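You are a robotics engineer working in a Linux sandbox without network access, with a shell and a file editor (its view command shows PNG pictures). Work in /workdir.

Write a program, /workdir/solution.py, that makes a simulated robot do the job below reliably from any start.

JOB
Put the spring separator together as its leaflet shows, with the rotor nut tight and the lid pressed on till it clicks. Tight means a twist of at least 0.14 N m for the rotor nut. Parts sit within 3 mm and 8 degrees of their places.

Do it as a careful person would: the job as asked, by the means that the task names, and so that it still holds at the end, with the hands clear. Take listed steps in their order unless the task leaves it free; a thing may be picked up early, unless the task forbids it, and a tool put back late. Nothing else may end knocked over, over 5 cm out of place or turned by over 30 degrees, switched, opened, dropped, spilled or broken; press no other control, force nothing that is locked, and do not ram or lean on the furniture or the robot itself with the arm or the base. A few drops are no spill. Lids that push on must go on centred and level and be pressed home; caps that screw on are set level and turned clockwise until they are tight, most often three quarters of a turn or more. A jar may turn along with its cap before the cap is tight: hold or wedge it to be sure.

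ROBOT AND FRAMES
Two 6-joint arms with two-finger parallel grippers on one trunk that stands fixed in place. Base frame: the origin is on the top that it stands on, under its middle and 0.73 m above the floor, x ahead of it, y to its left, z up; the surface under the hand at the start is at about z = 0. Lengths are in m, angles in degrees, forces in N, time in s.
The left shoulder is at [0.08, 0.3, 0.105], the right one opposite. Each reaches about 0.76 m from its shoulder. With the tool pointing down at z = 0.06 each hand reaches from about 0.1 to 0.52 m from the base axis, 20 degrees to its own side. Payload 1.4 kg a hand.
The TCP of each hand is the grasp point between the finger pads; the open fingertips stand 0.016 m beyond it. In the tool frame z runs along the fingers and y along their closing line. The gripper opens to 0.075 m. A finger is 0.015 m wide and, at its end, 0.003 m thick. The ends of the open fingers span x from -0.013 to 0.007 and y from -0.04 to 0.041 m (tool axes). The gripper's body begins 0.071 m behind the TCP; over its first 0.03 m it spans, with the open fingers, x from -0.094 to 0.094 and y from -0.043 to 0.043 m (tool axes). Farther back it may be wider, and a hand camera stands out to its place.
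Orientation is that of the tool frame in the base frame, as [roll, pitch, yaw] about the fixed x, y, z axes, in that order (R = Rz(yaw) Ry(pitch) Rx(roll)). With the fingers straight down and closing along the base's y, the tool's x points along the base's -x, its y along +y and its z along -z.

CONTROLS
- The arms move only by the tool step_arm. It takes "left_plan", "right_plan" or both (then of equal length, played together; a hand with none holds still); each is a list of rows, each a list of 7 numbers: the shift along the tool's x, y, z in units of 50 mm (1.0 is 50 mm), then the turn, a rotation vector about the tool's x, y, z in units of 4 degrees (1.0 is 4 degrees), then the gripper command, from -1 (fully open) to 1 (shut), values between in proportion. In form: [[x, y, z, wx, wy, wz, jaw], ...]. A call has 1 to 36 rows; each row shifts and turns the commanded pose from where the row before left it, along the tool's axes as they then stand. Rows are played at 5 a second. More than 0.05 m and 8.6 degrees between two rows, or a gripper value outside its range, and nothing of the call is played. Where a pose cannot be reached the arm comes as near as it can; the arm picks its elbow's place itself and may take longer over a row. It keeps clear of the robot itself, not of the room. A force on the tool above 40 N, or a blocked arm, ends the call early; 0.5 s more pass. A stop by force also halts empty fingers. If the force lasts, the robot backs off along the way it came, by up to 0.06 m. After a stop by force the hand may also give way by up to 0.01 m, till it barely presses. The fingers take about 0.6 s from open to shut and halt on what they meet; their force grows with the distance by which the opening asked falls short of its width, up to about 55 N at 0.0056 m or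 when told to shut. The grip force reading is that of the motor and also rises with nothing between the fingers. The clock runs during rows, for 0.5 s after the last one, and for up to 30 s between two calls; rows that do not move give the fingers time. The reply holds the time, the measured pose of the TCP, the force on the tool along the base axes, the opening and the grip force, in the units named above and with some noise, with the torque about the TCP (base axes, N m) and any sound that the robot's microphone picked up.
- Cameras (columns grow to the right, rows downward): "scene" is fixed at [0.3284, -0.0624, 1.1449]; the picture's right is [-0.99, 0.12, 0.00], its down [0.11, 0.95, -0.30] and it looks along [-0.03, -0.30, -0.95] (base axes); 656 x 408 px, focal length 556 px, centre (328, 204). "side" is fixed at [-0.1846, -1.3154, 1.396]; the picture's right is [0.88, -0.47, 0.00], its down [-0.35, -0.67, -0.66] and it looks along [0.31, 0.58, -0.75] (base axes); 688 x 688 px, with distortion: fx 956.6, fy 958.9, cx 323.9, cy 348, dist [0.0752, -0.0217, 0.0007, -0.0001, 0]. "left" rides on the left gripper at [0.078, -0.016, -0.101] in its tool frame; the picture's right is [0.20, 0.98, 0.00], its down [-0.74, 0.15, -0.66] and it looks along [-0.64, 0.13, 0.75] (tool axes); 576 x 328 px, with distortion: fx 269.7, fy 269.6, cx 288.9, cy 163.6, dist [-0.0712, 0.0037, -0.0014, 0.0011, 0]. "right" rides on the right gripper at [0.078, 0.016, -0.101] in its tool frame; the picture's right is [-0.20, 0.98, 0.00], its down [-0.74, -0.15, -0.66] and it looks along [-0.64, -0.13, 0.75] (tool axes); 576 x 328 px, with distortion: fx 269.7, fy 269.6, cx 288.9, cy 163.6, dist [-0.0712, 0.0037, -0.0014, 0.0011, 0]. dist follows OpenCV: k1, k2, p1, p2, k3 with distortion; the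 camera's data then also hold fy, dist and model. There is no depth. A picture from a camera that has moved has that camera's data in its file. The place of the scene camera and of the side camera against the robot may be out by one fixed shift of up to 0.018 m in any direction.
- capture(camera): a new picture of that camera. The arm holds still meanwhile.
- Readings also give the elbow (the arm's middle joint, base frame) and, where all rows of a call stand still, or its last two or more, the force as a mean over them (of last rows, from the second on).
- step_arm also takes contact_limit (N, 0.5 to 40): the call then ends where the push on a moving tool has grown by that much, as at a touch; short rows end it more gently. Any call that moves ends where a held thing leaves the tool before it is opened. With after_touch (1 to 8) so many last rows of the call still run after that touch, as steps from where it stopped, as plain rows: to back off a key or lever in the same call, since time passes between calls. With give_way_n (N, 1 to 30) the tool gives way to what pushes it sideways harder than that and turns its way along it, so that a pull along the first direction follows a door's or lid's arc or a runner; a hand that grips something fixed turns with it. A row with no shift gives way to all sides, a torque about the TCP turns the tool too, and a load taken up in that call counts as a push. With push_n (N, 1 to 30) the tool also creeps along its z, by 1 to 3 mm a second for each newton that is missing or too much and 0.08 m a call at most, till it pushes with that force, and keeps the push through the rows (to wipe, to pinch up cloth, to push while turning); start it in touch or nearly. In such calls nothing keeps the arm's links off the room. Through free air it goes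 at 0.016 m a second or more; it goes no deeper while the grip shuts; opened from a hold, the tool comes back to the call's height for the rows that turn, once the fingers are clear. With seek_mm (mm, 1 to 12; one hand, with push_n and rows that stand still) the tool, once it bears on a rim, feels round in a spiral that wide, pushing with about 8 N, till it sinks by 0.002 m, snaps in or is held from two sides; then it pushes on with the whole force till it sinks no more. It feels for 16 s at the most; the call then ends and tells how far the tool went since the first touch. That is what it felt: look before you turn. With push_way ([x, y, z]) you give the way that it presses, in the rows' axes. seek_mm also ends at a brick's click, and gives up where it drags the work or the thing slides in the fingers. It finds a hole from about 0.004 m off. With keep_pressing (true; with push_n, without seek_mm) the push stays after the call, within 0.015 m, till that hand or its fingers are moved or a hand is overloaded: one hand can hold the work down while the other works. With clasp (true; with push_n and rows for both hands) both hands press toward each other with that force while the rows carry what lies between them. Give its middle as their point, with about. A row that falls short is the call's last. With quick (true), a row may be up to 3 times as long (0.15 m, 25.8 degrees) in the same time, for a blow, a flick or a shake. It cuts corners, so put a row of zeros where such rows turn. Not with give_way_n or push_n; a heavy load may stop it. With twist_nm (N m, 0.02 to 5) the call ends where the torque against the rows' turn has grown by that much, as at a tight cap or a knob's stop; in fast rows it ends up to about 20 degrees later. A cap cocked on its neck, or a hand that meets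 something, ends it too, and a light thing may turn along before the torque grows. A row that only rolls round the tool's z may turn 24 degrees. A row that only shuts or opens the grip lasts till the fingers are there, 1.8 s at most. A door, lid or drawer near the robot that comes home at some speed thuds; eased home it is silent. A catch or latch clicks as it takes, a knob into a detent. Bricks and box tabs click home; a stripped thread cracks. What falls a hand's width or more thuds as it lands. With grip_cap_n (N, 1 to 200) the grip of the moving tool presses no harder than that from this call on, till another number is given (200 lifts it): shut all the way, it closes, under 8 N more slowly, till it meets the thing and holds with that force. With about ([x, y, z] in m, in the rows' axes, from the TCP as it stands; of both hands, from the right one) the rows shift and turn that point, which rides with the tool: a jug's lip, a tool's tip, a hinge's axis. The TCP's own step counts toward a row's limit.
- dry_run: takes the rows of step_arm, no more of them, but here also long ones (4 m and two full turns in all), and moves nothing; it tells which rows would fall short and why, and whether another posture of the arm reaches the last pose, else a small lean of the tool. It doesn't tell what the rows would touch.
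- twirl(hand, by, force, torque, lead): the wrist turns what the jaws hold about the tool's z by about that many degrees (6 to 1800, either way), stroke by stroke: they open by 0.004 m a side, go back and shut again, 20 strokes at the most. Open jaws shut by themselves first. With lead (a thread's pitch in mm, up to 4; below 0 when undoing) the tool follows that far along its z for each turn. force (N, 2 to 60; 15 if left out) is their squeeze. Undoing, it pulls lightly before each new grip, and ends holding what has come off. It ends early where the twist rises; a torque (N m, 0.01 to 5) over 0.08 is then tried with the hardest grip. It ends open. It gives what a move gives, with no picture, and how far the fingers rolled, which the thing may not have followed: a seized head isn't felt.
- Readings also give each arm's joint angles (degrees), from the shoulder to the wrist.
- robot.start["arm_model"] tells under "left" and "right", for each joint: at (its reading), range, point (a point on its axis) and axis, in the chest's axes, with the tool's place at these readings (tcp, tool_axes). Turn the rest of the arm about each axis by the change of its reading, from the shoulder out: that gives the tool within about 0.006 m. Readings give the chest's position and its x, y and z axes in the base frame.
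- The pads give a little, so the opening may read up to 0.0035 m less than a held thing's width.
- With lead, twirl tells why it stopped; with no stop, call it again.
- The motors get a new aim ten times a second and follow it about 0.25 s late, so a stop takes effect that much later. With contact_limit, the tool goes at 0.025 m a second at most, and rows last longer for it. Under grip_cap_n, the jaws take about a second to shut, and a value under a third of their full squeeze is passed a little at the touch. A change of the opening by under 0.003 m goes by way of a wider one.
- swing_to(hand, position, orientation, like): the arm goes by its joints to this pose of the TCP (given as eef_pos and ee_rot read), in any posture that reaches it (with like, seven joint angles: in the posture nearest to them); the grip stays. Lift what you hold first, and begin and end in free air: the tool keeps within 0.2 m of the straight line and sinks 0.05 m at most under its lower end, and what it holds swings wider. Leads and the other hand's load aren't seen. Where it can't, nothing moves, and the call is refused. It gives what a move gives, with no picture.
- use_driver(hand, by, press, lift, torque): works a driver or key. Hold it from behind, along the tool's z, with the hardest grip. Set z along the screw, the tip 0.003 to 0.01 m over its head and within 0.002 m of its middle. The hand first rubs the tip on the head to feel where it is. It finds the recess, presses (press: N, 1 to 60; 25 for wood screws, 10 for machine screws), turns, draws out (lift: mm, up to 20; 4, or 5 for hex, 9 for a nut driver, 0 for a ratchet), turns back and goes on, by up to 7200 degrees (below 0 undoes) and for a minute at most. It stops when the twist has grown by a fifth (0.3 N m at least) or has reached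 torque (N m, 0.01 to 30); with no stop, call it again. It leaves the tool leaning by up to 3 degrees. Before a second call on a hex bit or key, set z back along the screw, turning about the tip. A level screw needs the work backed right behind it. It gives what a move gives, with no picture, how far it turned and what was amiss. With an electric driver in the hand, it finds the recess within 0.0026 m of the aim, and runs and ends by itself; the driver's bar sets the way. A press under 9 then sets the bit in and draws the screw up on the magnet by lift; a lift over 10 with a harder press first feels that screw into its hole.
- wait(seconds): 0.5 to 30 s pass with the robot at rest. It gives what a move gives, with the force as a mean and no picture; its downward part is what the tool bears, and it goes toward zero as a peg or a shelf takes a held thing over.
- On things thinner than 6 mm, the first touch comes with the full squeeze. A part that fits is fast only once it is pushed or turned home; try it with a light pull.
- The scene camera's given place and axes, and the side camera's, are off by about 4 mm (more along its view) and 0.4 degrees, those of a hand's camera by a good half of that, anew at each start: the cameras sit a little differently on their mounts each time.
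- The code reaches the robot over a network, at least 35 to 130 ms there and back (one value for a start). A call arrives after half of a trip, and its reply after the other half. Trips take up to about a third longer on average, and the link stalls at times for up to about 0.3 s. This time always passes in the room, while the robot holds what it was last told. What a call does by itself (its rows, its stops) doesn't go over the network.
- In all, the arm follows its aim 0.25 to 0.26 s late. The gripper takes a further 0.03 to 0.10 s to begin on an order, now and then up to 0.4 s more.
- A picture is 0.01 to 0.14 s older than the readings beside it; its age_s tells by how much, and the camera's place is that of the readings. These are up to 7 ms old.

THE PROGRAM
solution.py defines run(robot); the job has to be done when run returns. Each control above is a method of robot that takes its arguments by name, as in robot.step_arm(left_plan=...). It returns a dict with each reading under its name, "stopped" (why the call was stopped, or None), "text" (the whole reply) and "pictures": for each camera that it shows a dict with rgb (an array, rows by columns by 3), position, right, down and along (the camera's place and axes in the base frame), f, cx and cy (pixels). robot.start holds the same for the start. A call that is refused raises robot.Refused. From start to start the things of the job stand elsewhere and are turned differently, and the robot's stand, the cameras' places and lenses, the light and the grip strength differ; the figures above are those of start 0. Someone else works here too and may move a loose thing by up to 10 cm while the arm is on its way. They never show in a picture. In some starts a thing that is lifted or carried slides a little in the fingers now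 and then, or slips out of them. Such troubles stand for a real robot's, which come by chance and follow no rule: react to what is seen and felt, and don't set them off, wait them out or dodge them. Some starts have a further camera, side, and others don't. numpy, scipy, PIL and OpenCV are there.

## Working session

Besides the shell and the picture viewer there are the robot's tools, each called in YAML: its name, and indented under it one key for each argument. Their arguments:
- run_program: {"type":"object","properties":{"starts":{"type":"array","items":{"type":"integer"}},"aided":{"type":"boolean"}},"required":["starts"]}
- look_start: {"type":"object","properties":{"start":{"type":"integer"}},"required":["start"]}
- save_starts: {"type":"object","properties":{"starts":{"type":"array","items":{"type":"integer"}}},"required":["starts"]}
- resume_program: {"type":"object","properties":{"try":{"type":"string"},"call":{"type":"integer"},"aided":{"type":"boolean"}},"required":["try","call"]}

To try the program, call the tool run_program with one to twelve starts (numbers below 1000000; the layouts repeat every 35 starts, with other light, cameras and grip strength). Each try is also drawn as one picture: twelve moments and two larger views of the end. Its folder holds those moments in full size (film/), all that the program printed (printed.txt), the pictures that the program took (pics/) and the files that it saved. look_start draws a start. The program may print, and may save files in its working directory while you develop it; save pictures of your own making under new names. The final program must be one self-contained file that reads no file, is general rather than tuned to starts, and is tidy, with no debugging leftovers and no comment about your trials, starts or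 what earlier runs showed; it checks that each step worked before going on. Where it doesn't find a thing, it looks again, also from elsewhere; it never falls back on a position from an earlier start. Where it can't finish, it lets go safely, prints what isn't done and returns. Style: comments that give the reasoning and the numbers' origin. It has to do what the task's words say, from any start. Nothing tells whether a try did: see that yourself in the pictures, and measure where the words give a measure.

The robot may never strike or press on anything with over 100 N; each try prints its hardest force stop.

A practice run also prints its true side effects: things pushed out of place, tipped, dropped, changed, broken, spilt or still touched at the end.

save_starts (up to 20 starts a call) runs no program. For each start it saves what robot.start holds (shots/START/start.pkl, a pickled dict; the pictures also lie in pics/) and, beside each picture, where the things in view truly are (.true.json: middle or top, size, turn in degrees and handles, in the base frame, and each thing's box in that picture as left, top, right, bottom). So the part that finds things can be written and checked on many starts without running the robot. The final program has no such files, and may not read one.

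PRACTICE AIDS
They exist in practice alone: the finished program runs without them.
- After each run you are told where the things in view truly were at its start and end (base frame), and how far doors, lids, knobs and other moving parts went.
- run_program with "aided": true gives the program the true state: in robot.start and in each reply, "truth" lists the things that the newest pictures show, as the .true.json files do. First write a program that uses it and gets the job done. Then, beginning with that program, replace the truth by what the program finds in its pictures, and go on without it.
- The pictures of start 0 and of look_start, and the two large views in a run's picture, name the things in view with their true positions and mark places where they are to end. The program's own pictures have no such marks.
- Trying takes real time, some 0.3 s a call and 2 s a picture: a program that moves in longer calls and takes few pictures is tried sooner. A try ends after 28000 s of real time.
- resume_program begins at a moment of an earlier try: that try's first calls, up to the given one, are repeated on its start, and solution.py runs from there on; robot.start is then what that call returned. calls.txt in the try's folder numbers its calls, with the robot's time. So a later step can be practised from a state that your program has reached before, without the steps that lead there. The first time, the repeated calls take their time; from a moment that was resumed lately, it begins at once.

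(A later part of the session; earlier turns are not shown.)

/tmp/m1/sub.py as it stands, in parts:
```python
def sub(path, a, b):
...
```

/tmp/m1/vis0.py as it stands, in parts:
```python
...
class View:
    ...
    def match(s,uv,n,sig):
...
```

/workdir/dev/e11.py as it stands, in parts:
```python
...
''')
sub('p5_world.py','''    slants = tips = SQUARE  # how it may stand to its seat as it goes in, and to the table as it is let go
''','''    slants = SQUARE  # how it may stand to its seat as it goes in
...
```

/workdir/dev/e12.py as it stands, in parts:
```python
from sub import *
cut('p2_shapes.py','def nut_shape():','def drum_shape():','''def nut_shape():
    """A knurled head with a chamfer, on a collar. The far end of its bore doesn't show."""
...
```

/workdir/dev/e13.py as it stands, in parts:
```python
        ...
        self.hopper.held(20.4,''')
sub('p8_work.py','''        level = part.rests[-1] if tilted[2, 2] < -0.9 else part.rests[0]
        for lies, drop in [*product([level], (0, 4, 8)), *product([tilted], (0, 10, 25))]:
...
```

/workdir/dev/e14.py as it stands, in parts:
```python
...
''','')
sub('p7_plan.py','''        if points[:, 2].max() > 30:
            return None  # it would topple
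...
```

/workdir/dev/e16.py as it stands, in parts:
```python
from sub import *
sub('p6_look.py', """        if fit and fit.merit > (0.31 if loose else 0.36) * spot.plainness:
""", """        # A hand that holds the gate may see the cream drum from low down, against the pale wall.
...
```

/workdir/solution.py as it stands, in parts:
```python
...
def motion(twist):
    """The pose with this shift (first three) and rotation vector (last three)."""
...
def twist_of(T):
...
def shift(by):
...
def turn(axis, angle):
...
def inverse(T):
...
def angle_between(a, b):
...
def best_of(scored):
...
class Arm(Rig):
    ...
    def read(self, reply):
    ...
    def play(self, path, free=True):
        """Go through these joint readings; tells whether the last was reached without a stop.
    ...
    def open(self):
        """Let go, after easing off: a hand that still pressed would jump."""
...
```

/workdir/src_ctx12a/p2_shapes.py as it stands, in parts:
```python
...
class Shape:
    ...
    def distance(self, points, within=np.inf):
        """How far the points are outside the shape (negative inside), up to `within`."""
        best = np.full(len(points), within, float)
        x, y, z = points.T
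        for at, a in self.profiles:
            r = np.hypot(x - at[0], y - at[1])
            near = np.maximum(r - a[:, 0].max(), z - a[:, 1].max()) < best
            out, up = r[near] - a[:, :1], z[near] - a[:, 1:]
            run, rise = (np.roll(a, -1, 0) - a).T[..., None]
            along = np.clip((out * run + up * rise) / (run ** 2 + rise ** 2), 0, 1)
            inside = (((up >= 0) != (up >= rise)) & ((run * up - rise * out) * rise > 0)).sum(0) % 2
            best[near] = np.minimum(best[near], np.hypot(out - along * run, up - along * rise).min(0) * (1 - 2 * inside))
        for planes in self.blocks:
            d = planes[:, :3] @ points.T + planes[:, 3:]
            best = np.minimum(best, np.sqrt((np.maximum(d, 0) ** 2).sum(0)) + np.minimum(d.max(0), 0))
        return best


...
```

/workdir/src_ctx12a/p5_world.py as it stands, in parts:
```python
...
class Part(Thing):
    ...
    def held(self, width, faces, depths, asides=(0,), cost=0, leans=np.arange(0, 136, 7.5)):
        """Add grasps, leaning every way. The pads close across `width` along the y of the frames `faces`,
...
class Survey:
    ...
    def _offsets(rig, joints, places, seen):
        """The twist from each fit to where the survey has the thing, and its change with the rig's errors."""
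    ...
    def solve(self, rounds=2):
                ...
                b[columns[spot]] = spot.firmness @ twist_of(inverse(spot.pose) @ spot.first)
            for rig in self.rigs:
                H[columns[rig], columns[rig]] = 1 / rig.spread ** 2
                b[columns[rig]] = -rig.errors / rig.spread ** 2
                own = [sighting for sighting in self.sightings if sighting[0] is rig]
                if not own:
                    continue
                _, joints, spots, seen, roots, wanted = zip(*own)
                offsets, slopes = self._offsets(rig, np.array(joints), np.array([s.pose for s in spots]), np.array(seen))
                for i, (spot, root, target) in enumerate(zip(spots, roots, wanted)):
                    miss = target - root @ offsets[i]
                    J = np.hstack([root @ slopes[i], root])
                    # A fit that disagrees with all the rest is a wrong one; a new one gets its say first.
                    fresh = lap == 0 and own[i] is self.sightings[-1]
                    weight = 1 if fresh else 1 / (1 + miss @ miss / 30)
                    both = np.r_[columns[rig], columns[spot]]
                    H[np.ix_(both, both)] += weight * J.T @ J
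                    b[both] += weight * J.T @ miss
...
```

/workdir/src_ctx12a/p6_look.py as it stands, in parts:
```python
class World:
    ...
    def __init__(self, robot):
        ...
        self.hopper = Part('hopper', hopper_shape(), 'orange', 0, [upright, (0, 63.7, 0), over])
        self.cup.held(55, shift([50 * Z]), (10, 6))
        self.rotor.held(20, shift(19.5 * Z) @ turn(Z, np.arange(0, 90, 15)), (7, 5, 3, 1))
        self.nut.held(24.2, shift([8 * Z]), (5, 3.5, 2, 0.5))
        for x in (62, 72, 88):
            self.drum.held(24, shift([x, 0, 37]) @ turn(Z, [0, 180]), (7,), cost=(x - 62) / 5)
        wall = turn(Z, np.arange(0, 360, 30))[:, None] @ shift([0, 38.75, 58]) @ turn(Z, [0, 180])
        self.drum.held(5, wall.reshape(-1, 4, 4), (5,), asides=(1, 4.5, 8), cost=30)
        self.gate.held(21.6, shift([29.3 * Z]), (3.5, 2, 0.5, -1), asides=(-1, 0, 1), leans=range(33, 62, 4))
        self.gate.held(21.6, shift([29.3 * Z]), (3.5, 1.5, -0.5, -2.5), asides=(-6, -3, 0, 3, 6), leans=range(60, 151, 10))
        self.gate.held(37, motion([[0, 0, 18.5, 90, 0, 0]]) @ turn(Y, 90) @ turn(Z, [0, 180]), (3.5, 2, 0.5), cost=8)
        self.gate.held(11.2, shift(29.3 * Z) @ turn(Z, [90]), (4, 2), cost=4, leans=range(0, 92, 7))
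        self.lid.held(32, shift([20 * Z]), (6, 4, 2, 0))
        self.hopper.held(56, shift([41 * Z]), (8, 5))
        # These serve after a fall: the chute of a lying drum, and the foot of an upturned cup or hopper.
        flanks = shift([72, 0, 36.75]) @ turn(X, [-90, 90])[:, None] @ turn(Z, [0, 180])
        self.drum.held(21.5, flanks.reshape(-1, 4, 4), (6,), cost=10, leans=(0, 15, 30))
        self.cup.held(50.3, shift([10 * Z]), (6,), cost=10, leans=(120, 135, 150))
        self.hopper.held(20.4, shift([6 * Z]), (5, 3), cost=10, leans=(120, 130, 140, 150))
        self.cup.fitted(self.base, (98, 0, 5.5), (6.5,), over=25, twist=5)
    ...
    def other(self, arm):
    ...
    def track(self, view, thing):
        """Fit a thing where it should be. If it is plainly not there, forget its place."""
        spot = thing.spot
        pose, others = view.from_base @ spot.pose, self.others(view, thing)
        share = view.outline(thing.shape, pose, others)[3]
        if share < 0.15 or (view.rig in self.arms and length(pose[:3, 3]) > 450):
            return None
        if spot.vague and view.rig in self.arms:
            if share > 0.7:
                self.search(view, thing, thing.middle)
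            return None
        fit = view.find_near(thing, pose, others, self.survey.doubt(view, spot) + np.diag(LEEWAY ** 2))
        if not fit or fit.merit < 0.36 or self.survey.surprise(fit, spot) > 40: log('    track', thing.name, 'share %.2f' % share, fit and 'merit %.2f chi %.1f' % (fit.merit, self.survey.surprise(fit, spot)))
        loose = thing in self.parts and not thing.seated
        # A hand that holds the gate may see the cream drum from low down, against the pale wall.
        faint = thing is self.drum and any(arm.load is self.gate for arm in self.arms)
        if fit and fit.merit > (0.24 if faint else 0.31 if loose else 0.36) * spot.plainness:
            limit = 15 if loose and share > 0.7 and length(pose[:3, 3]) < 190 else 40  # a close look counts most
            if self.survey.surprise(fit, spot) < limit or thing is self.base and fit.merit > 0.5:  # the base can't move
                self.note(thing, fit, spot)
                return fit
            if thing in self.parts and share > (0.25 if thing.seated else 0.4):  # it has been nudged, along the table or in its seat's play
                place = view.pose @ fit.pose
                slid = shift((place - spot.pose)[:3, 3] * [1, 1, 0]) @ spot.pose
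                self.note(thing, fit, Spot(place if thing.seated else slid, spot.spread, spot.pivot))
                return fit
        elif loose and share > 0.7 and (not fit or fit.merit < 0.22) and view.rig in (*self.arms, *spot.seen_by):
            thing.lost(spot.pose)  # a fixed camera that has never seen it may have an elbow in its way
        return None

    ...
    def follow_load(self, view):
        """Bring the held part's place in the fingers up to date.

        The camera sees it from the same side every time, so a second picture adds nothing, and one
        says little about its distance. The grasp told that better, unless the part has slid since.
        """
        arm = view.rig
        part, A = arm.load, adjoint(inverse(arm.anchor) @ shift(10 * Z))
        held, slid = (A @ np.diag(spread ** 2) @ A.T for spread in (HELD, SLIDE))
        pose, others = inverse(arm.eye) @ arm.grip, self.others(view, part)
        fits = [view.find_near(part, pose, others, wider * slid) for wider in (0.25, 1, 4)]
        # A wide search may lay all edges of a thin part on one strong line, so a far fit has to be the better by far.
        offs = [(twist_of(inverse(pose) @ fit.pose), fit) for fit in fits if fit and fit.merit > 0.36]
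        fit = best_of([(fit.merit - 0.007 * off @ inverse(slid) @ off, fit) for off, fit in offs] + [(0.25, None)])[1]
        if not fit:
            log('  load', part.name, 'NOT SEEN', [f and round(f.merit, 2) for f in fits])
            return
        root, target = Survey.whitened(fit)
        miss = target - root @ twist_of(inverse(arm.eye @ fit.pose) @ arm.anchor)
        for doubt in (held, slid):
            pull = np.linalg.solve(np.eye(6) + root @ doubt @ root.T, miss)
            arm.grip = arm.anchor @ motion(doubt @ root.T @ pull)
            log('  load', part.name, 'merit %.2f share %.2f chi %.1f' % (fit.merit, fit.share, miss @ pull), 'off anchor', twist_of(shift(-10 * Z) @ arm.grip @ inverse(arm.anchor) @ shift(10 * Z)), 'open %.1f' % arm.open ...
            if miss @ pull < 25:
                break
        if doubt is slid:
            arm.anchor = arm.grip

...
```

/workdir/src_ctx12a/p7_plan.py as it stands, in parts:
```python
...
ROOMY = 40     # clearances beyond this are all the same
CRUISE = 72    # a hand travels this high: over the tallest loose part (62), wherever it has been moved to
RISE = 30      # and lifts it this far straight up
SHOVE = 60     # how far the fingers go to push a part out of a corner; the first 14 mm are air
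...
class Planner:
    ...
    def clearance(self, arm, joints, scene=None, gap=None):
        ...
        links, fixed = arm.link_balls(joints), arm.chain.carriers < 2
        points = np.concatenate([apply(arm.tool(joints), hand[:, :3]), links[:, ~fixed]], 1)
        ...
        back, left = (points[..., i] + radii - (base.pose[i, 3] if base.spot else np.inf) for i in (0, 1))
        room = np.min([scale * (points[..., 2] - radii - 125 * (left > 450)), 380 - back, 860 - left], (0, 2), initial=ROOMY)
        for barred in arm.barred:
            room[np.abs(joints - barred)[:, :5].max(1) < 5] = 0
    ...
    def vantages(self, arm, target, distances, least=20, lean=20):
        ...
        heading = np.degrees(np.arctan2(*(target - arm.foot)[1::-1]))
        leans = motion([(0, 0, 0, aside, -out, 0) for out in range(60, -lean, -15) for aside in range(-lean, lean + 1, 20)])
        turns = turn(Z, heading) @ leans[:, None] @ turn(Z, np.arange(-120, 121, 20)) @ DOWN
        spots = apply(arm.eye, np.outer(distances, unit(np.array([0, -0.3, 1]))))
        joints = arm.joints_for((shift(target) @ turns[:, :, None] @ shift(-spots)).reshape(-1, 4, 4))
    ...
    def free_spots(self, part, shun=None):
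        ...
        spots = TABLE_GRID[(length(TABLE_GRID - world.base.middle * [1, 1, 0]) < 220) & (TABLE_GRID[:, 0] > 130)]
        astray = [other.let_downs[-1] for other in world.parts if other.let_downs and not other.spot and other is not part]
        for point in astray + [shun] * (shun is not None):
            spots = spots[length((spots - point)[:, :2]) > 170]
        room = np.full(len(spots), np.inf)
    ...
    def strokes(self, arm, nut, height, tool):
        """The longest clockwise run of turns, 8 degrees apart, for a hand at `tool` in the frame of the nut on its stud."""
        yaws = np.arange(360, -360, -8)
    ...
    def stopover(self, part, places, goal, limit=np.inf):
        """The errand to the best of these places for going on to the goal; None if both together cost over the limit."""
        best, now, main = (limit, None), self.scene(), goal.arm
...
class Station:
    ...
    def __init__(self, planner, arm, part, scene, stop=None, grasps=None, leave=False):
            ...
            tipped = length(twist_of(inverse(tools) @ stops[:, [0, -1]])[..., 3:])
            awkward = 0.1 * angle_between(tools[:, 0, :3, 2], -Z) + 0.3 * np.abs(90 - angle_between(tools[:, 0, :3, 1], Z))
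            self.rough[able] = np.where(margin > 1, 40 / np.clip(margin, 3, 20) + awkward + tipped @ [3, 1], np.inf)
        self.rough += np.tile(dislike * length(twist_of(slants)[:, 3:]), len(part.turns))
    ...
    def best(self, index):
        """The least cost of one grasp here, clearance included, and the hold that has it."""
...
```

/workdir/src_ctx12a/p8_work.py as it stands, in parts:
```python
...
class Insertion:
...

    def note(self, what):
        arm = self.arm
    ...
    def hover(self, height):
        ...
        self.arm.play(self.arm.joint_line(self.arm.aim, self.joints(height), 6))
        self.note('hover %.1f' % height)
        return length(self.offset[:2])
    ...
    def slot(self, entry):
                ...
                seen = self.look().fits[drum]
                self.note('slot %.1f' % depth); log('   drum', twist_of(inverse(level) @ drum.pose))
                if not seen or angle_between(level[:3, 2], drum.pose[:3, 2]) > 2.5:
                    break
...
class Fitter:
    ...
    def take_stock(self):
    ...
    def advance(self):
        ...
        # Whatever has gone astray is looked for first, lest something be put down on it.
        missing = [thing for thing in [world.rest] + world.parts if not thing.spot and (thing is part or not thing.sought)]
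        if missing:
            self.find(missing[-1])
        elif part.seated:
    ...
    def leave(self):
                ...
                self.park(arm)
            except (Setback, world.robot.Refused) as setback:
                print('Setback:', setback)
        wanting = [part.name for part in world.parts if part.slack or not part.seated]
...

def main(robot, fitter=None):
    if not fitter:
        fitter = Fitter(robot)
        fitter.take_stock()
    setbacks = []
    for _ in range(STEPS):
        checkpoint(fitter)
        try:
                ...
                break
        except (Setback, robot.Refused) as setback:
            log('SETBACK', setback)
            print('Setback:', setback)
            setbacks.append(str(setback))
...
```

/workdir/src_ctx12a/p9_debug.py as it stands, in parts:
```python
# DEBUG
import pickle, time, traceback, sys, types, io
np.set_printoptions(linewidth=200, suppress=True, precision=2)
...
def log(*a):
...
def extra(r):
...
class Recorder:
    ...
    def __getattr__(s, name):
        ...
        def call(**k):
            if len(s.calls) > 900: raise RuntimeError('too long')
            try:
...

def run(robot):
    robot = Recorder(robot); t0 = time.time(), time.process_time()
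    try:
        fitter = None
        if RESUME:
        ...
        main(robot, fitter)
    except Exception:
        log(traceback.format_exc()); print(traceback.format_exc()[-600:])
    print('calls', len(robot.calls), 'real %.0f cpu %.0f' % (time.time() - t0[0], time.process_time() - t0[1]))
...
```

```bash
cd /workdir/dev; cat > e17.py <<'EOF'
from sub import *
import re
p='/workdir/src/p8_work.py'; s=open(p).read()
s=s.replace("def note(self, what):","def log(self, what):").replace("self.note('slot %.1f' % depth); log('   drum', twist_of(inverse(level) @ drum.pose))","self.note('slot %.1f' % depth)\n                log('   drum', twist_of(inverse(level) @ drum.pose))")
s=s.replace("self.note(","self.log(")
open(p,'w').write(s)
sub('p8_work.py', """        except (Setback, robot.Refused) as setback:
            log('SETBACK', setback)
""", """        except Exception as setback:  # whatever went wrong, the next step begins from what is then seen
            log('SETBACK', setback, '' if isinstance(setback, (Setback, robot.Refused)) else 'CRASH ' + traceback.format_exc())
""")
sub('p8_work.py', """            except (Setback, world.robot.Refused) as setback:
""", """            except Exception as setback:
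                log('SETBACK', setback, '' if isinstance(setback, (Setback, world.robot.Refused)) else 'CRASH ' + traceback.format_exc())
""")
sub('p9_debug.py', "raise RuntimeError('too long')", "raise KeyboardInterrupt('too long')")
sub('p9_debug.py', "    except Exception:\n        log(traceback", "    except BaseException:\n        log(traceback")
EOF
python3 e17.py
cat > final.py <<'EOF'
"""Strip the debugging from src/ and write the finished program."""
import glob, re, sys
text = ''.join(open(f).read() for f in sorted(glob.glob('/workdir/src/p[1-8]*.py')))
text = re.sub(r"    def log\(self, what\):\n.*\n.*\n\n", "", text)
out = [l for l in text.split('\n') if not re.match(r"\s*(self\.)?(log|checkpoint)\(|\s*if .*: log\(", l)]
text = '\n'.join(out)
old = """def main(robot, fitter=None):
    if not fitter:
        fitter = Fitter(robot)
        fitter.take_stock()
"""
assert old in text
text = text.replace(old, "def run(robot):\n    fitter = Fitter(robot)\n    fitter.take_stock()\n").rstrip('\n') + '\n'
for word in ('traceback', 'extra(', 'truth', 'pickle', 'checkpoint', ' log(\'', 'open(\''):
    assert word not in text, word
open('/workdir/dev/fin.py', 'w').write(text)
if len(sys.argv) > 1:
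    open('/workdir/solution.py', 'w').write(text)
print(len(text.split('\n')), 'lines; longest', max(map(len, text.split('\n'))))
EOF
./build.sh; python3 final.py; python3 -m pyflakes fin.py 2>&1 | head; python3 -c "import fin"; awk 'length>120 {print FILENAME": "FNR": "length}' fin.py; grep -n "log" fin.py
```

```text
2256 lines; longest 140
python3.13: No module named pyflakes
fin.py: 225: 121
fin.py: 1093: 121
fin.py: 1149: 123
fin.py: 1242: 140
fin.py: 1311: 121
fin.py: 1392: 125
fin.py: 1466: 124
fin.py: 1487: 123
fin.py: 1512: 124
fin.py: 1529: 121
fin.py: 1682: 123
fin.py: 2218: 123
305:# Colours as log(red / green), log(blue / green) and log(green), each less the
378:        return np.log(cv2.GaussianBlur(self.rgb, (0, 0), 0.6) + 20)
382:        red, green, blue = np.moveaxis(np.log(cv2.GaussianBlur(self.rgb, (0, 0), 0.9) + 8), -1, 0)
517:        # Back from the log: an edge lies where the plain brightness is half way.
```

```bash
cd /workdir/dev; cat > e18.py <<'EOF'
from sub import *
sub('p2_shapes.py', """            best[near] = np.minimum(best[near], np.hypot(out - along * run, up - along * rise).min(0) * (1 - 2 * inside))
""", """            apart = np.hypot(out - along * run, up - along * rise).min(0)
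            best[near] = np.minimum(best[near], apart * (1 - 2 * inside))
""")
sub('p5_world.py', """                offsets, slopes = self._offsets(rig, np.array(joints), np.array([s.pose for s in spots]), np.array(seen))
""", """                places = np.array([spot.pose for spot in spots])
                offsets, slopes = self._offsets(rig, np.array(joints), places, np.array(seen))
""")
sub('p6_look.py', """        self.gate.held(21.6, shift([29.3 * Z]), (3.5, 2, 0.5, -1), asides=(-1, 0, 1), leans=range(33, 62, 4))
        self.gate.held(21.6, shift([29.3 * Z]), (3.5, 1.5, -0.5, -2.5), asides=(-6, -3, 0, 3, 6), leans=range(60, 151, 10))
""", """        head = shift([29.3 * Z])
        self.gate.held(21.6, head, (3.5, 2, 0.5, -1), asides=(-1, 0, 1), leans=range(33, 62, 4))
        self.gate.held(21.6, head, (3.5, 1.5, -0.5, -2.5), asides=(-6, -3, 0, 3, 6), leans=range(60, 151, 10))
""")
sub('p6_look.py', "self.gate.held(11.2, shift(29.3 * Z) @ turn(Z, [90]),", "self.gate.held(11.2, head @ turn(Z, 90),")
sub('p6_look.py', """            if thing in self.parts and share > (0.25 if thing.seated else 0.4):  # it has been nudged, along the table or in its seat's play
""", """            if thing in self.parts and share > (0.25 if thing.seated else 0.4):
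                # It has been nudged, along the table or within its seat's play.
""")
sub('p6_look.py', """        offs = [(twist_of(inverse(pose) @ fit.pose), fit) for fit in fits if fit and fit.merit > 0.36]
        fit = best_of([(fit.merit - 0.007 * off @ inverse(slid) @ off, fit) for off, fit in offs] + [(0.25, None)])[1]
""", """        offs = [(twist_of(inverse(pose) @ fit.pose), fit) for fit in fits if fit and fit.merit > 0.36]
        scored = [(fit.merit - 0.007 * off @ inverse(slid) @ off, fit) for off, fit in offs]
        fit = best_of(scored + [(0.25, None)])[1]
""")
sub('p7_plan.py', """        room = np.min([scale * (points[..., 2] - radii - 125 * (left > 450)), 380 - back, 860 - left], (0, 2), initial=ROOMY)
""", """        under = scale * (points[..., 2] - radii - 125 * (left > 450))
        room = np.min([under, 380 - back, 860 - left], (0, 2), initial=ROOMY)
""")
sub('p7_plan.py', """        leans = motion([(0, 0, 0, aside, -out, 0) for out in range(60, -lean, -15) for aside in range(-lean, lean + 1, 20)])
""", """        leans = motion([(0, 0, 0, aside, -out, 0)
                        for out in range(60, -lean, -15) for aside in range(-lean, lean + 1, 20)])
""")
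sub('p7_plan.py', """        astray = [other.let_downs[-1] for other in world.parts if other.let_downs and not other.spot and other is not part]
""", """        astray = [other.let_downs[-1] for other in world.parts
                  if other.let_downs and not other.spot and other is not part]
""")
sub('p7_plan.py', """The longest clockwise run of turns, 8 degrees apart, for a hand at `tool` in the frame of the nut on its stud.""", """The longest clockwise run of turns, 8 degrees apart, for a hand at `tool` on the nut on its stud.""")
sub('p7_plan.py', """The errand to the best of these places for going on to the goal; None if both together cost over the limit.""", """The errand to the best of these places for going on to the goal; None if the two cost over the limit.""")
sub('p7_plan.py', """            awkward = 0.1 * angle_between(tools[:, 0, :3, 2], -Z) + 0.3 * np.abs(90 - angle_between(tools[:, 0, :3, 1], Z))
""", """            lean, cant = angle_between(tools[:, 0, :3, 2], -Z), np.abs(90 - angle_between(tools[:, 0, :3, 1], Z))
            awkward = 0.1 * lean + 0.3 * cant
""")
sub('p8_work.py', """        missing = [thing for thing in [world.rest] + world.parts if not thing.spot and (thing is part or not thing.sought)]
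""", """        missing = [thing for thing in [world.rest] + world.parts
                   if not thing.spot and (thing is part or not thing.sought)]
""")
sub('p7_plan.py', "RISE = 30      # and lifts it this far straight up", "RISE = 30      # a part is lifted this far straight up")
EOF
python3 e18.py; ./build.sh; python3 final.py write;  awk 'length>120 {print FILENAME": "FNR": "length}' fin.py; python3 -c "import fin"; tail -22 ../solution.py
```

```text
2266 lines; longest 121
fin.py: 1315: 121
                    self.set_aside(arm)
                self.park(arm)
            except Exception as setback:
                print('Setback:', setback)
        wanting = [part.name for part in world.parts if part.slack or not part.seated]
        print('Not fitted: ' + ', '.join(wanting) if wanting else 'The separator is put together.')


def run(robot):
    fitter = Fitter(robot)
    fitter.take_stock()
    setbacks = []
    for _ in range(STEPS):
        try:
            if not fitter.advance():
                break
        except Exception as setback:  # whatever went wrong, the next step begins from what is then seen
            print('Setback:', setback)
            setbacks.append(str(setback))
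            if len(setbacks) == PATIENCE or setbacks.count(str(setback)) == PATIENCE // 3:
                break
    fitter.leave()
```

run_program:
  starts: [105,130,134,106,107,108,109,110,111,112,113,117]

```text
start 105: the program ran to its end; ended at 649 s after 394 calls; force stops 0; side effects: none; picture: runs/032_start105/film.png
truly, at the start (base frame, m): catch cup middle [0.354, -0.258, 0.028], turned 173.0 degrees; orange rotor middle [0.219, -0.215, 0.013], turned 24.0 degrees; separator drum middle [0.46, -0.164, 0.031], turned 78.0 degrees; chute gate middle [0.439, -0.363, 0.006], turned -162.0 degrees; feed hopper middle [0.401, -0.587, 0.023], turned -177.0 degrees; rotor nut middle [0.157, -0.422, 0.007], turned 117.0 degrees; drum lid middle [0.188, -0.567, 0.014], turned -117.0 degrees; return spring middle [0.358, 0.338, 0.025], turned 90.0 degrees; press ram middle [0.448, 0.373, 0.045], turned -95.0 degrees; return spring middle [0.343, 0.408, 0.025], turned 160.0 degrees; brass die middle [0.243, 0.173, 0.008], turned -84.0 degrees; hand press leaflet middle [0.632, 0.188, 0.133], turned -90.0 degrees; thumb nut middle [0.373, 0.053, 0.007], turned 90.0 degrees; gate rest middle [0.238, -0.452, 0.007], turned 0.0 degrees; press bridge middle [0.463, 0.018, 0.006], turned -86.0 degrees; palm knob middle [0.283, 0.028, 0.015], turned 90.0 degrees
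truly, at the end (base frame, m): catch cup middle [0.347, -0.48, 0.034], turned 113.0 degrees; orange rotor middle [0.348, -0.382, 0.086], turned -90.0 degrees; separator drum middle [0.348, -0.414, 0.101], turned -91.0 degrees; chute gate middle [0.347, -0.449, 0.118], turned -91.0 degrees; feed hopper middle [0.349, -0.382, 0.16], turned -162.0 degrees; rotor nut middle [0.348, -0.382, 0.106], turned -165.0 degrees; drum lid middle [0.348, -0.382, 0.139], turned -29.0 degrees; return spring middle [0.358, 0.338, 0.025], turned 90.0 degrees; brass die middle [0.243, 0.173, 0.008], turned -84.0 degrees; return spring middle [0.343, 0.408, 0.025], turned 160.0 degrees; gate rest middle [0.238, -0.452, 0.007], turned 0.0 degrees; press ram middle [0.448, 0.373, 0.045], turned -95.0 degrees; palm knob middle [0.283, 0.028, 0.015], turned 90.0 degrees; thumb nut middle [0.373, 0.053, 0.007], turned 90.0 degrees; thumb nut middle [0.383, -0.017, 0.007], turned 90.0 degrees; press bridge middle [0.463, 0.018, 0.006], turned -86.0 degrees
Setback: the catch cup is not where it was
The separator is put together.

start 130: the program ran to its end; ended at 811 s after 476 calls; force stops 0; side effects: none; picture: runs/032_start130/film.png
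truly, at the start (base frame, m): catch cup middle [0.304, 0.0, 0.028], turned 120.0 degrees; orange rotor middle [0.185, -0.131, 0.013], turned -112.0 degrees; separator drum middle [0.455, -0.054, 0.031], turned -86.0 degrees; chute gate middle [0.405, 0.075, 0.006], turned -149.0 degrees; feed hopper middle [0.429, -0.468, 0.023], turned 109.0 degrees; rotor nut middle [0.337, -0.114, 0.007], turned 22.0 degrees; drum lid middle [0.18, -0.384, 0.014], turned 41.0 degrees; thumb nut middle [0.373, 0.253, 0.007], turned 90.0 degrees; press bridge middle [0.463, 0.218, 0.006], turned -86.0 degrees; thumb nut middle [0.383, 0.183, 0.007], turned 90.0 degrees; palm knob middle [0.283, 0.228, 0.015], turned 90.0 degrees; hand press leaflet middle [0.632, 0.388, 0.133], turned -90.0 degrees; return spring middle [0.358, 0.538, 0.025], turned 90.0 degrees; press ram middle [0.448, 0.573, 0.045], turned -95.0 degrees; gate rest middle [0.238, -0.252, 0.007], turned 0.0 degrees
truly, at the end (base frame, m): catch cup middle [0.349, -0.28, 0.034], turned 11.0 degrees; orange rotor middle [0.348, -0.182, 0.086], turned -90.0 degrees; separator drum middle [0.349, -0.213, 0.101], turned -90.0 degrees; chute gate middle [0.349, -0.25, 0.118], turned 89.0 degrees; feed hopper middle [0.348, -0.181, 0.16], turned 93.0 degrees; rotor nut middle [0.348, -0.182, 0.106], turned -3.0 degrees; drum lid middle [0.348, -0.181, 0.139], turned 40.0 degrees; return spring middle [0.358, 0.538, 0.025], turned 90.0 degrees; press ram middle [0.448, 0.573, 0.045], turned -95.0 degrees; gate rest middle [0.238, -0.252, 0.007], turned 0.0 degrees; palm knob middle [0.283, 0.228, 0.015], turned 90.0 degrees; thumb nut middle [0.373, 0.253, 0.007], turned 90.0 degrees
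Setback: the catch cup slipped out
Setback: the rotor nut wants a second look
Setback: the rotor nut does not go in
The separator is put together.

start 134: the program ran to its end; ended at 649 s after 384 calls; force stops 0; side effects: none; picture: runs/032_start134/film.png
truly, at the start (base frame, m): catch cup middle [0.248, -0.143, 0.028], turned 46.0 degrees; orange rotor middle [0.216, -0.046, 0.013], turned -98.0 degrees; separator drum middle [0.454, -0.137, 0.031], turned -86.0 degrees; chute gate middle [0.136, -0.32, 0.006], turned 81.0 degrees; feed hopper middle [0.425, -0.494, 0.023], turned -38.0 degrees; rotor nut middle [0.168, -0.191, 0.007], turned -45.0 degrees; drum lid middle [0.185, -0.443, 0.014], turned 71.0 degrees; thumb nut middle [0.373, 0.253, 0.007], turned 90.0 degrees; press bridge middle [0.463, 0.218, 0.006], turned -86.0 degrees; thumb nut middle [0.383, 0.183, 0.007], turned 90.0 degrees; palm knob middle [0.283, 0.228, 0.015], turned 90.0 degrees; brass die middle [0.243, 0.373, 0.008], turned -84.0 degrees; hand press leaflet middle [0.632, 0.388, 0.133], turned -90.0 degrees; return spring middle [0.358, 0.538, 0.025], turned 90.0 degrees; press ram middle [0.448, 0.573, 0.045], turned -95.0 degrees; return spring middle [0.343, 0.608, 0.025], turned 160.0 degrees
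truly, at the end (base frame, m): catch cup middle [0.348, -0.281, 0.034], turned -149.0 degrees; orange rotor middle [0.348, -0.182, 0.086], turned -180.0 degrees; separator drum middle [0.349, -0.214, 0.101], turned -90.0 degrees; chute gate middle [0.349, -0.249, 0.118], turned 90.0 degrees; feed hopper middle [0.349, -0.182, 0.16], turned 68.0 degrees; rotor nut middle [0.348, -0.182, 0.106], turned -59.0 degrees; drum lid middle [0.349, -0.182, 0.139], turned -153.0 degrees; return spring middle [0.358, 0.538, 0.025], turned 90.0 degrees; brass die middle [0.243, 0.373, 0.008], turned -84.0 degrees; return spring middle [0.343, 0.608, 0.025], turned 160.0 degrees; press ram middle [0.448, 0.573, 0.045], turned -95.0 degrees; palm knob middle [0.283, 0.228, 0.015], turned 90.0 degrees; thumb nut middle [0.373, 0.253, 0.007], turned 90.0 degrees; thumb nut middle [0.383, 0.183, 0.007], turned 90.0 degrees; hand press leaflet middle [0.632, 0.388, 0.133], turned -90.0 degrees; press bridge middle [0.463, 0.218, 0.006], turned -86.0 degrees
Setback: the rotor is not where it was
Setback: the lid slipped out
The separator is put together.

start 106: the program ran to its end; ended at 714 s after 465 calls; force stops 0; side effects: none; picture: runs/032_start106/film.png
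truly, at the start (base frame, m): catch cup middle [0.156, -0.158, 0.028], turned 48.0 degrees; orange rotor middle [0.256, 0.063, 0.013], turned 178.0 degrees; separator drum middle [0.467, 0.084, 0.031], turned -83.0 degrees; chute gate middle [0.373, -0.339, 0.006], turned 25.0 degrees; feed hopper middle [0.259, -0.026, 0.023], turned 7.0 degrees; rotor nut middle [0.432, -0.107, 0.007], turned 65.0 degrees; drum lid middle [0.227, -0.314, 0.014], turned -36.0 degrees; thumb nut middle [0.383, 0.283, 0.007], turned 90.0 degrees; thumb nut middle [0.373, 0.353, 0.007], turned 90.0 degrees; press bridge middle [0.463, 0.318, 0.006], turned -86.0 degrees; palm knob middle [0.283, 0.328, 0.015], turned 90.0 degrees; gate rest middle [0.238, -0.152, 0.007], turned 0.0 degrees; brass die middle [0.243, 0.473, 0.008], turned -84.0 degrees; spring separator leaflet middle [0.632, -0.122, 0.133], turned -90.0 degrees; hand press leaflet middle [0.632, 0.488, 0.133], turned -90.0 degrees; press ram middle [0.448, 0.673, 0.045], turned -95.0 degrees
truly, at the end (base frame, m): catch cup middle [0.349, -0.18, 0.034], turned -56.0 degrees; orange rotor middle [0.348, -0.082, 0.086], turned 180.0 degrees; separator drum middle [0.347, -0.114, 0.101], turned -90.0 degrees; chute gate middle [0.347, -0.15, 0.118], turned 90.0 degrees; feed hopper middle [0.348, -0.082, 0.16], turned 51.0 degrees; rotor nut middle [0.348, -0.082, 0.106], turned -104.0 degrees; drum lid middle [0.348, -0.082, 0.139], turned -36.0 degrees; brass die middle [0.243, 0.473, 0.008], turned -84.0 degrees; palm knob middle [0.283, 0.328, 0.015], turned 90.0 degrees; thumb nut middle [0.373, 0.353, 0.007], turned 90.0 degrees; press ram middle [0.448, 0.673, 0.045], turned -95.0 degrees; thumb nut middle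 [0.383, 0.283, 0.007], turned 90.0 degrees
Setback: the gate leans in its slot
The separator is put together.

start 107: the program ran to its end; ended at 729 s after 443 calls; force stops 0; side effects: none; picture: runs/032_start107/film.png
truly, at the start (base frame, m): catch cup middle [0.431, -0.157, 0.028], turned -112.0 degrees; orange rotor middle [0.221, 0.039, 0.013], turned -125.0 degrees; separator drum middle [0.355, 0.103, 0.031], turned 101.0 degrees; chute gate middle [0.437, -0.27, 0.006], turned -15.0 degrees; feed hopper middle [0.115, -0.133, 0.023], turned 135.0 degrees; rotor nut middle [0.25, -0.267, 0.007], turned 15.0 degrees; drum lid middle [0.338, -0.307, 0.014], turned -65.0 degrees; thumb nut middle [0.383, 0.283, 0.007], turned 90.0 degrees; thumb nut middle [0.373, 0.353, 0.007], turned 90.0 degrees; press bridge middle [0.463, 0.318, 0.006], turned -86.0 degrees; palm knob middle [0.283, 0.328, 0.015], turned 90.0 degrees; gate rest middle [0.238, -0.152, 0.007], turned 0.0 degrees; spring separator leaflet middle [0.632, -0.122, 0.133], turned -90.0 degrees; hand press leaflet middle [0.632, 0.488, 0.133], turned -90.0 degrees; press ram middle [0.448, 0.673, 0.045], turned -95.0 degrees
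truly, at the end (base frame, m): catch cup middle [0.348, -0.18, 0.034], turned -127.0 degrees; orange rotor middle [0.348, -0.082, 0.086], turned -90.0 degrees; separator drum middle [0.347, -0.113, 0.101], turned -92.0 degrees; chute gate middle [0.346, -0.148, 0.118], turned 88.0 degrees; feed hopper middle [0.349, -0.081, 0.16], turned 148.0 degrees; rotor nut middle [0.348, -0.082, 0.106], turned 123.0 degrees; drum lid middle [0.348, -0.081, 0.139], turned -113.0 degrees; palm knob middle [0.283, 0.328, 0.015], turned 90.0 degrees; press ram middle [0.448, 0.673, 0.045], turned -95.0 degrees; thumb nut middle [0.373, 0.353, 0.007], turned 90.0 degrees; thumb nut middle [0.383, 0.283, 0.007], turned 90.0 degrees
Setback: the chute gate is not in its seat
The separator is put together.

start 108: the program ran to its end; ended at 626 s after 383 calls; force stops 0; side effects: none; picture: runs/032_start108/film.png
truly, at the start (base frame, m): catch cup middle [0.381, 0.017, 0.028], turned 81.0 degrees; orange rotor middle [0.099, 0.067, 0.013], turned -96.0 degrees; separator drum middle [0.419, 0.175, 0.031], turned -91.0 degrees; chute gate middle [0.132, -0.139, 0.006], turned -16.0 degrees; feed hopper middle [0.402, -0.096, 0.023], turned -55.0 degrees; rotor nut middle [0.344, 0.167, 0.007], turned 58.0 degrees; drum lid middle [0.239, -0.206, 0.014], turned -153.0 degrees; thumb nut middle [0.333, 0.333, 0.007], turned 90.0 degrees; press bridge middle [0.413, 0.368, 0.006], turned -86.0 degrees; thumb nut middle [0.323, 0.403, 0.007], turned 90.0 degrees; palm knob middle [0.233, 0.378, 0.015], turned 90.0 degrees; spring separator leaflet middle [0.582, -0.072, 0.133], turned -90.0 degrees; hand press leaflet middle [0.582, 0.538, 0.133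], turned -90.0 degrees; gate rest middle [0.188, -0.102, 0.007], turned 0.0 degrees
truly, at the end (base frame, m): catch cup middle [0.298, -0.13, 0.034], turned 50.0 degrees; orange rotor middle [0.298, -0.032, 0.086], turned -180.0 degrees; separator drum middle [0.298, -0.063, 0.101], turned -90.0 degrees; chute gate middle [0.298, -0.1, 0.118], turned 90.0 degrees; feed hopper middle [0.297, -0.031, 0.16], turned -71.0 degrees; rotor nut middle [0.298, -0.032, 0.106], turned 146.0 degrees; drum lid middle [0.298, -0.031, 0.139], turned 132.0 degrees; palm knob middle [0.233, 0.378, 0.015], turned 90.0 degrees; thumb nut middle [0.323, 0.403, 0.007], turned 90.0 degrees; thumb nut middle [0.333, 0.333, 0.007], turned 90.0 degrees; press bridge middle [0.413, 0.368, 0.006], turned -86.0 degrees; hand press leaflet middle [0.582, 0.538, 0.133], turned -90.0 degrees
The separator is put together.

start 109: the program ran to its end; ended at 603 s after 367 calls; force stops 0; side effects: none; picture: runs/032_start109/film.png
truly, at the start (base frame, m): catch cup middle [0.48, -0.317, 0.028], turned -151.0 degrees; orange rotor middle [0.174, -0.018, 0.013], turned 113.0 degrees; separator drum middle [0.344, 0.093, 0.031], turned 57.0 degrees; chute gate middle [0.151, -0.218, 0.006], turned -51.0 degrees; feed hopper middle [0.365, -0.32, 0.023], turned -103.0 degrees; rotor nut middle [0.18, -0.111, 0.007], turned -153.0 degrees; drum lid middle [0.251, -0.357, 0.014], turned -93.0 degrees; thumb nut middle [0.383, 0.283, 0.007], turned 90.0 degrees; thumb nut middle [0.373, 0.353, 0.007], turned 90.0 degrees; press bridge middle [0.463, 0.318, 0.006], turned -86.0 degrees; palm knob middle [0.283, 0.328, 0.015], turned 90.0 degrees; gate rest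 middle [0.238, -0.152, 0.007], turned 0.0 degrees; brass die middle [0.243, 0.473, 0.008], turned -84.0 degrees; spring separator leaflet middle [0.632, -0.122, 0.133], turned -90.0 degrees; hand press leaflet middle [0.632, 0.488, 0.133], turned -90.0 degrees; return spring middle [0.358, 0.638, 0.025], turned 90.0 degrees
truly, at the end (base frame, m): catch cup middle [0.349, -0.18, 0.034], turned 29.0 degrees; orange rotor middle [0.348, -0.082, 0.086], turned 0.0 degrees; separator drum middle [0.347, -0.114, 0.101], turned -91.0 degrees; chute gate middle [0.346, -0.15, 0.118], turned 89.0 degrees; feed hopper middle [0.348, -0.082, 0.16], turned -30.0 degrees; rotor nut middle [0.348, -0.082, 0.106], turned 19.0 degrees; drum lid middle [0.347, -0.082, 0.139], turned -124.0 degrees; brass die middle [0.243, 0.473, 0.008], turned -84.0 degrees; return spring middle [0.358, 0.638, 0.025], turned 90.0 degrees; palm knob middle [0.283, 0.328, 0.015], turned 90.0 degrees; press ram middle [0.448, 0.673, 0.045], turned -95.0 degrees; thumb nut middle [0.373, 0.353, 0.007], turned 90.0 degrees; thumb nut middle [0.383, 0.283, 0.007], turned 90.0 degrees
The separator is put together.

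start 110: the program ran to its end; ended at 713 s after 425 calls; force stops 0; side effects: none; picture: runs/032_start110/film.png
truly, at the start (base frame, m): catch cup middle [0.404, -0.128, 0.028], turned -89.0 degrees; orange rotor middle [0.26, 0.055, 0.013], turned 174.0 degrees; separator drum middle [0.412, 0.142, 0.031], turned -96.0 degrees; chute gate middle [0.439, -0.057, 0.006], turned -18.0 degrees; feed hopper middle [0.43, -0.276, 0.023], turned 162.0 degrees; rotor nut middle [0.375, 0.006, 0.007], turned -46.0 degrees; drum lid middle [0.312, -0.275, 0.014], turned 17.0 degrees; thumb nut middle [0.333, 0.333, 0.007], turned 90.0 degrees; press bridge middle [0.413, 0.368, 0.006], turned -86.0 degrees; thumb nut middle [0.323, 0.403, 0.007], turned 90.0 degrees; palm knob middle [0.233, 0.378, 0.015], turned 90.0 degrees; spring separator leaflet middle [0.581, -0.078, 0.133], turned -91.0 degrees; hand press leaflet middle [0.582, 0.538, 0.133], turned -90.0 degrees; gate rest middle [0.188, -0.102, 0.007], turned 0.0 degrees; press ram middle [0.398, 0.723, 0.045], turned -95.0 degrees
truly, at the end (base frame, m): catch cup middle [0.298, -0.129, 0.034], turned -90.0 degrees; orange rotor middle [0.298, -0.032, 0.086], turned 172.0 degrees; separator drum middle [0.298, -0.063, 0.101], turned -90.0 degrees; chute gate middle [0.298, -0.098, 0.118], turned 90.0 degrees; feed hopper middle [0.298, -0.031, 0.16], turned 146.0 degrees; drum lid middle [0.298, -0.031, 0.139], turned 4.0 degrees; palm knob middle [0.233, 0.378, 0.015], turned 90.0 degrees; return spring middle [0.293, 0.758, 0.025], turned 160.0 degrees; thumb nut middle [0.323, 0.403, 0.007], turned 90.0 degrees; press ram middle [0.398, 0.723, 0.045], turned -95.0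 degrees; thumb nut middle [0.333, 0.333, 0.007], turned 90.0 degrees; press bridge middle [0.413, 0.368, 0.006], turned -86.0 degrees
The separator is put together.

start 111: the program ran to its end; ended at 657 s after 421 calls; force stops 0; side effects: none; picture: runs/032_start111/film.png
truly, at the start (base frame, m): catch cup middle [0.449, -0.204, 0.028], turned -20.0 degrees; orange rotor middle [0.221, 0.006, 0.013], turned 8.0 degrees; separator drum middle [0.374, 0.102, 0.031], turned 13.0 degrees; chute gate middle [0.138, -0.2, 0.006], turned 32.0 degrees; feed hopper middle [0.471, -0.322, 0.023], turned 93.0 degrees; rotor nut middle [0.237, 0.114, 0.007], turned -104.0 degrees; drum lid middle [0.283, -0.323, 0.014], turned -86.0 degrees; thumb nut middle [0.383, 0.283, 0.007], turned 90.0 degrees; thumb nut middle [0.373, 0.353, 0.007], turned 90.0 degrees; press bridge middle [0.463, 0.318, 0.006], turned -86.0 degrees; palm knob middle [0.283, 0.328, 0.015], turned 90.0 degrees; gate rest middle [0.238, -0.152, 0.007], turned 0.0 degrees; spring separator leaflet middle [0.629, -0.115, 0.133], turned -91.0 degrees; hand press leaflet middle [0.632, 0.488, 0.133], turned -90.0 degrees; press ram middle [0.448, 0.673, 0.045], turned -95.0 degrees
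truly, at the end (base frame, m): catch cup middle [0.349, -0.179, 0.034], turned -20.0 degrees; separator drum middle [0.348, -0.114, 0.101], turned -90.0 degrees; chute gate middle [0.348, -0.15, 0.118], turned 90.0 degrees; feed hopper middle [0.348, -0.082, 0.16], turned 122.0 degrees; drum lid middle [0.348, -0.082, 0.139], turned 4.0 degrees; palm knob middle [0.283, 0.328, 0.015], turned 90.0 degrees; thumb nut middle [0.373, 0.353, 0.007], turned 90.0 degrees; press ram middle [0.448, 0.673, 0.045], turned -95.0 degrees; thumb nut middle [0.383, 0.283, 0.007], turned 90.0 degrees
Setback: the catch cup is not where it was
The separator is put together.

start 112: the program ran to its end; ended at 592 s after 370 calls; force stops 0; side effects: none; picture: runs/032_start112/film.png
truly, at the start (base frame, m): catch cup middle [0.427, -0.311, 0.028], turned 81.0 degrees; orange rotor middle [0.205, -0.173, 0.013], turned 9.0 degrees; separator drum middle [0.381, -0.176, 0.031], turned 85.0 degrees; chute gate middle [0.291, -0.255, 0.006], turned 55.0 degrees; feed hopper middle [0.138, -0.543, 0.023], turned -27.0 degrees; rotor nut middle [0.466, -0.112, 0.007], turned -68.0 degrees; drum lid middle [0.351, -0.597, 0.014], turned 68.0 degrees; return spring middle [0.358, 0.338, 0.025], turned 90.0 degrees; press ram middle [0.448, 0.373, 0.045], turned -95.0 degrees; return spring middle [0.343, 0.408, 0.025], turned 160.0 degrees; brass die middle [0.243, 0.173, 0.008], turned -84.0 degrees; gate rest middle [0.238, -0.452, 0.007], turned 0.0 degrees; hand press leaflet middle [0.632, 0.188, 0.133], turned -90.0 degrees; spring separator leaflet middle [0.623, -0.456, 0.133], turned -92.0 degrees; thumb nut middle [0.373, 0.053, 0.007], turned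 90.0 degrees; thumb nut middle [0.383, -0.017, 0.007], turned 90.0 degrees
truly, at the end (base frame, m): catch cup middle [0.348, -0.48, 0.034], turned 51.0 degrees; orange rotor middle [0.348, -0.382, 0.086], turned 0.0 degrees; separator drum middle [0.348, -0.414, 0.101], turned -91.0 degrees; chute gate middle [0.347, -0.449, 0.118], turned -91.0 degrees; feed hopper middle [0.349, -0.382, 0.16], turned -14.0 degrees; rotor nut middle [0.348, -0.382, 0.106], turned -66.0 degrees; drum lid middle [0.349, -0.382, 0.139], turned 98.0 degrees; return spring middle [0.358, 0.338, 0.025], turned 90.0 degrees; brass die middle [0.243, 0.173, 0.008], turned -84.0 degrees; return spring middle [0.343, 0.408, 0.025], turned 160.0 degrees; press ram middle [0.448, 0.373, 0.045], turned -95.0 degrees; gate rest middle [0.238, -0.452, 0.007], turned 0.0 degrees; palm knob middle [0.283, 0.028, 0.015], turned 90.0 degrees; thumb nut middle [0.373, 0.053, 0.007], turned 90.0 degrees; thumb nut middle [0.383, -0.017, 0.007], turned 90.0 degrees; press bridge middle [0.463, 0.018, 0.006], turned -86.0 degrees
The separator is put together.

start 113: the program did not end by itself; ended at 458 s after 281 calls; force stops 0; side effects: none; picture: runs/032_start113/film.png
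truly, at the start (base frame, m): catch cup middle [0.375, -0.107, 0.028], turned 25.0 degrees; orange rotor middle [0.189, 0.127, 0.013], turned 70.0 degrees; separator drum middle [0.386, 0.116, 0.031], turned -117.0 degrees; chute gate middle [0.431, -0.227, 0.006], turned 89.0 degrees; feed hopper middle [0.074, -0.13, 0.023], turned 159.0 degrees; rotor nut middle [0.216, 0.031, 0.007], turned -33.0 degrees; drum lid middle [0.265, -0.262, 0.014], turned -90.0 degrees; thumb nut middle [0.333, 0.333, 0.007], turned 90.0 degrees; press bridge middle [0.413, 0.368, 0.006], turned -86.0 degrees; thumb nut middle [0.323, 0.403, 0.007], turned 90.0 degrees; palm knob middle [0.233, 0.378, 0.015], turned 90.0 degrees; spring separator leaflet middle [0.582, -0.072, 0.133], turned -90.0 degrees; hand press leaflet middle [0.582, 0.538, 0.133], turned -90.0 degrees; gate rest middle [0.188, -0.102, 0.007], turned 0.0 degrees; brass die middle [0.193, 0.523, 0.008], turned -84.0 degrees; return spring middle [0.308, 0.688, 0.025], turned 90.0 degrees
truly, at the end (base frame, m): catch cup middle [0.297, -0.13, 0.034], turned 40.0 degrees; orange rotor middle [0.298, -0.032, 0.086], turned 82.0 degrees; separator drum middle [0.367, -0.283, 0.031], turned 92.0 degrees; chute gate middle [0.431, -0.227, 0.006], turned 89.0 degrees; feed hopper middle [0.074, -0.13, 0.023], turned 159.0 degrees; rotor nut middle [0.298, -0.032, 0.106], turned -20.0 degrees; drum lid middle [0.265, -0.262, 0.014], turned -90.0 degrees; brass die middle [0.193, 0.523, 0.008], turned -84.0 degrees; return spring middle [0.308, 0.688, 0.025], turned 90.0 degrees; palm knob middle [0.233, 0.378, 0.015], turned 90.0 degrees; return spring middle [0.293, 0.758, 0.025], turned 160.0 degrees; thumb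 nut middle [0.323, 0.403, 0.007], turned 90.0 degrees; press ram middle [0.398, 0.723, 0.045], turned -95.0 degrees; thumb nut middle [0.333, 0.333, 0.007], turned 90.0 degrees; press bridge middle [0.413, 0.368, 0.006], turned -86.0 degrees; hand press leaflet middle [0.582, 0.538, 0.133], turned -90.0 degrees
Setback: the drum slipped out

start 117: the program ran to its end; ended at 542 s after 342 calls; force stops 0; side effects: none; picture: runs/032_start117/film.png
truly, at the start (base frame, m): catch cup middle [0.382, -0.061, 0.028], turned -72.0 degrees; orange rotor middle [0.261, 0.117, 0.013], turned -173.0 degrees; separator drum middle [0.409, 0.072, 0.031], turned -93.0 degrees; chute gate middle [0.12, -0.099, 0.006], turned -176.0 degrees; feed hopper middle [0.043, -0.139, 0.023], turned -88.0 degrees; rotor nut middle [0.261, 0.035, 0.007], turned 46.0 degrees; drum lid middle [0.148, 0.006, 0.014], turned -120.0 degrees; thumb nut middle [0.333, 0.333, 0.007], turned 90.0 degrees; press bridge middle [0.413, 0.368, 0.006], turned -86.0 degrees; thumb nut middle [0.323, 0.403, 0.007], turned 90.0 degrees; palm knob middle [0.233, 0.378, 0.015], turned 90.0 degrees; spring separator leaflet middle [0.579, -0.069, 0.133], turned -91.0 degrees; hand press leaflet middle [0.582, 0.538, 0.133], turned -90.0 degrees; gate rest middle [0.188, -0.102, 0.007], turned 0.0 degrees; brass die middle [0.193, 0.523, 0.008], turned -84.0 degrees; return spring middle [0.308, 0.688, 0.025], turned 90.0 degrees
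truly, at the end (base frame, m): catch cup middle [0.298, -0.13, 0.034], turned -43.0 degrees; separator drum middle [0.297, -0.063, 0.101], turned -91.0 degrees; chute gate middle [0.297, -0.099, 0.118], turned 89.0 degrees; feed hopper middle [0.298, -0.031, 0.16], turned -104.0 degrees; rotor nut middle [0.298, -0.032, 0.106], turned 83.0 degrees; drum lid middle [0.298, -0.031, 0.139], turned -121.0 degrees; brass die middle [0.193, 0.523, 0.008], turned -84.0 degrees; return spring middle [0.308, 0.688, 0.025], turned 90.0 degrees; palm knob middle [0.233, 0.378, 0.015], turned 90.0 degrees; thumb nut middle [0.323, 0.403, 0.007], turned 90.0 degrees; press ram middle [0.398, 0.723, 0.045], turned -95.0 degrees; thumb nut middle [0.333, 0.333, 0.007], turned 90.0 degrees; press bridge middle [0.413, 0.368, 0.006], turned -86.0 degrees
The separator is put together.
```

```bash
cd /workdir/runs/032_start113; ls; cat printed.txt; tail -12 calls.txt | cut -c1-250; ls pics | tail -8; free -m; cat /sys/fs/cgroup/memory.max 2>/dev/null
```

```text
calls.txt
film
film.png
pics
printed.txt
solution.py
Setback: the drum slipped out
270 417.2 s capture
271 427.6 s step_arm
272 427.6 s capture
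273 430.8 s capture
274 436.4 s step_arm
275 436.4 s capture
276 444.2 s step_arm
277 444.2 s capture
278 447.9 s step_arm
279 447.9 s capture
280 458.4 s step_arm
281 458.4 s capture
313_right.json
313_right.png
315_right.json
315_right.png
317_right.json
317_right.png
320_scene.json
320_scene.png
               total        used        free      shared  buff/cache   available
Mem:            3984         372        3232          13         610        3612
Swap:              0           0           0
```

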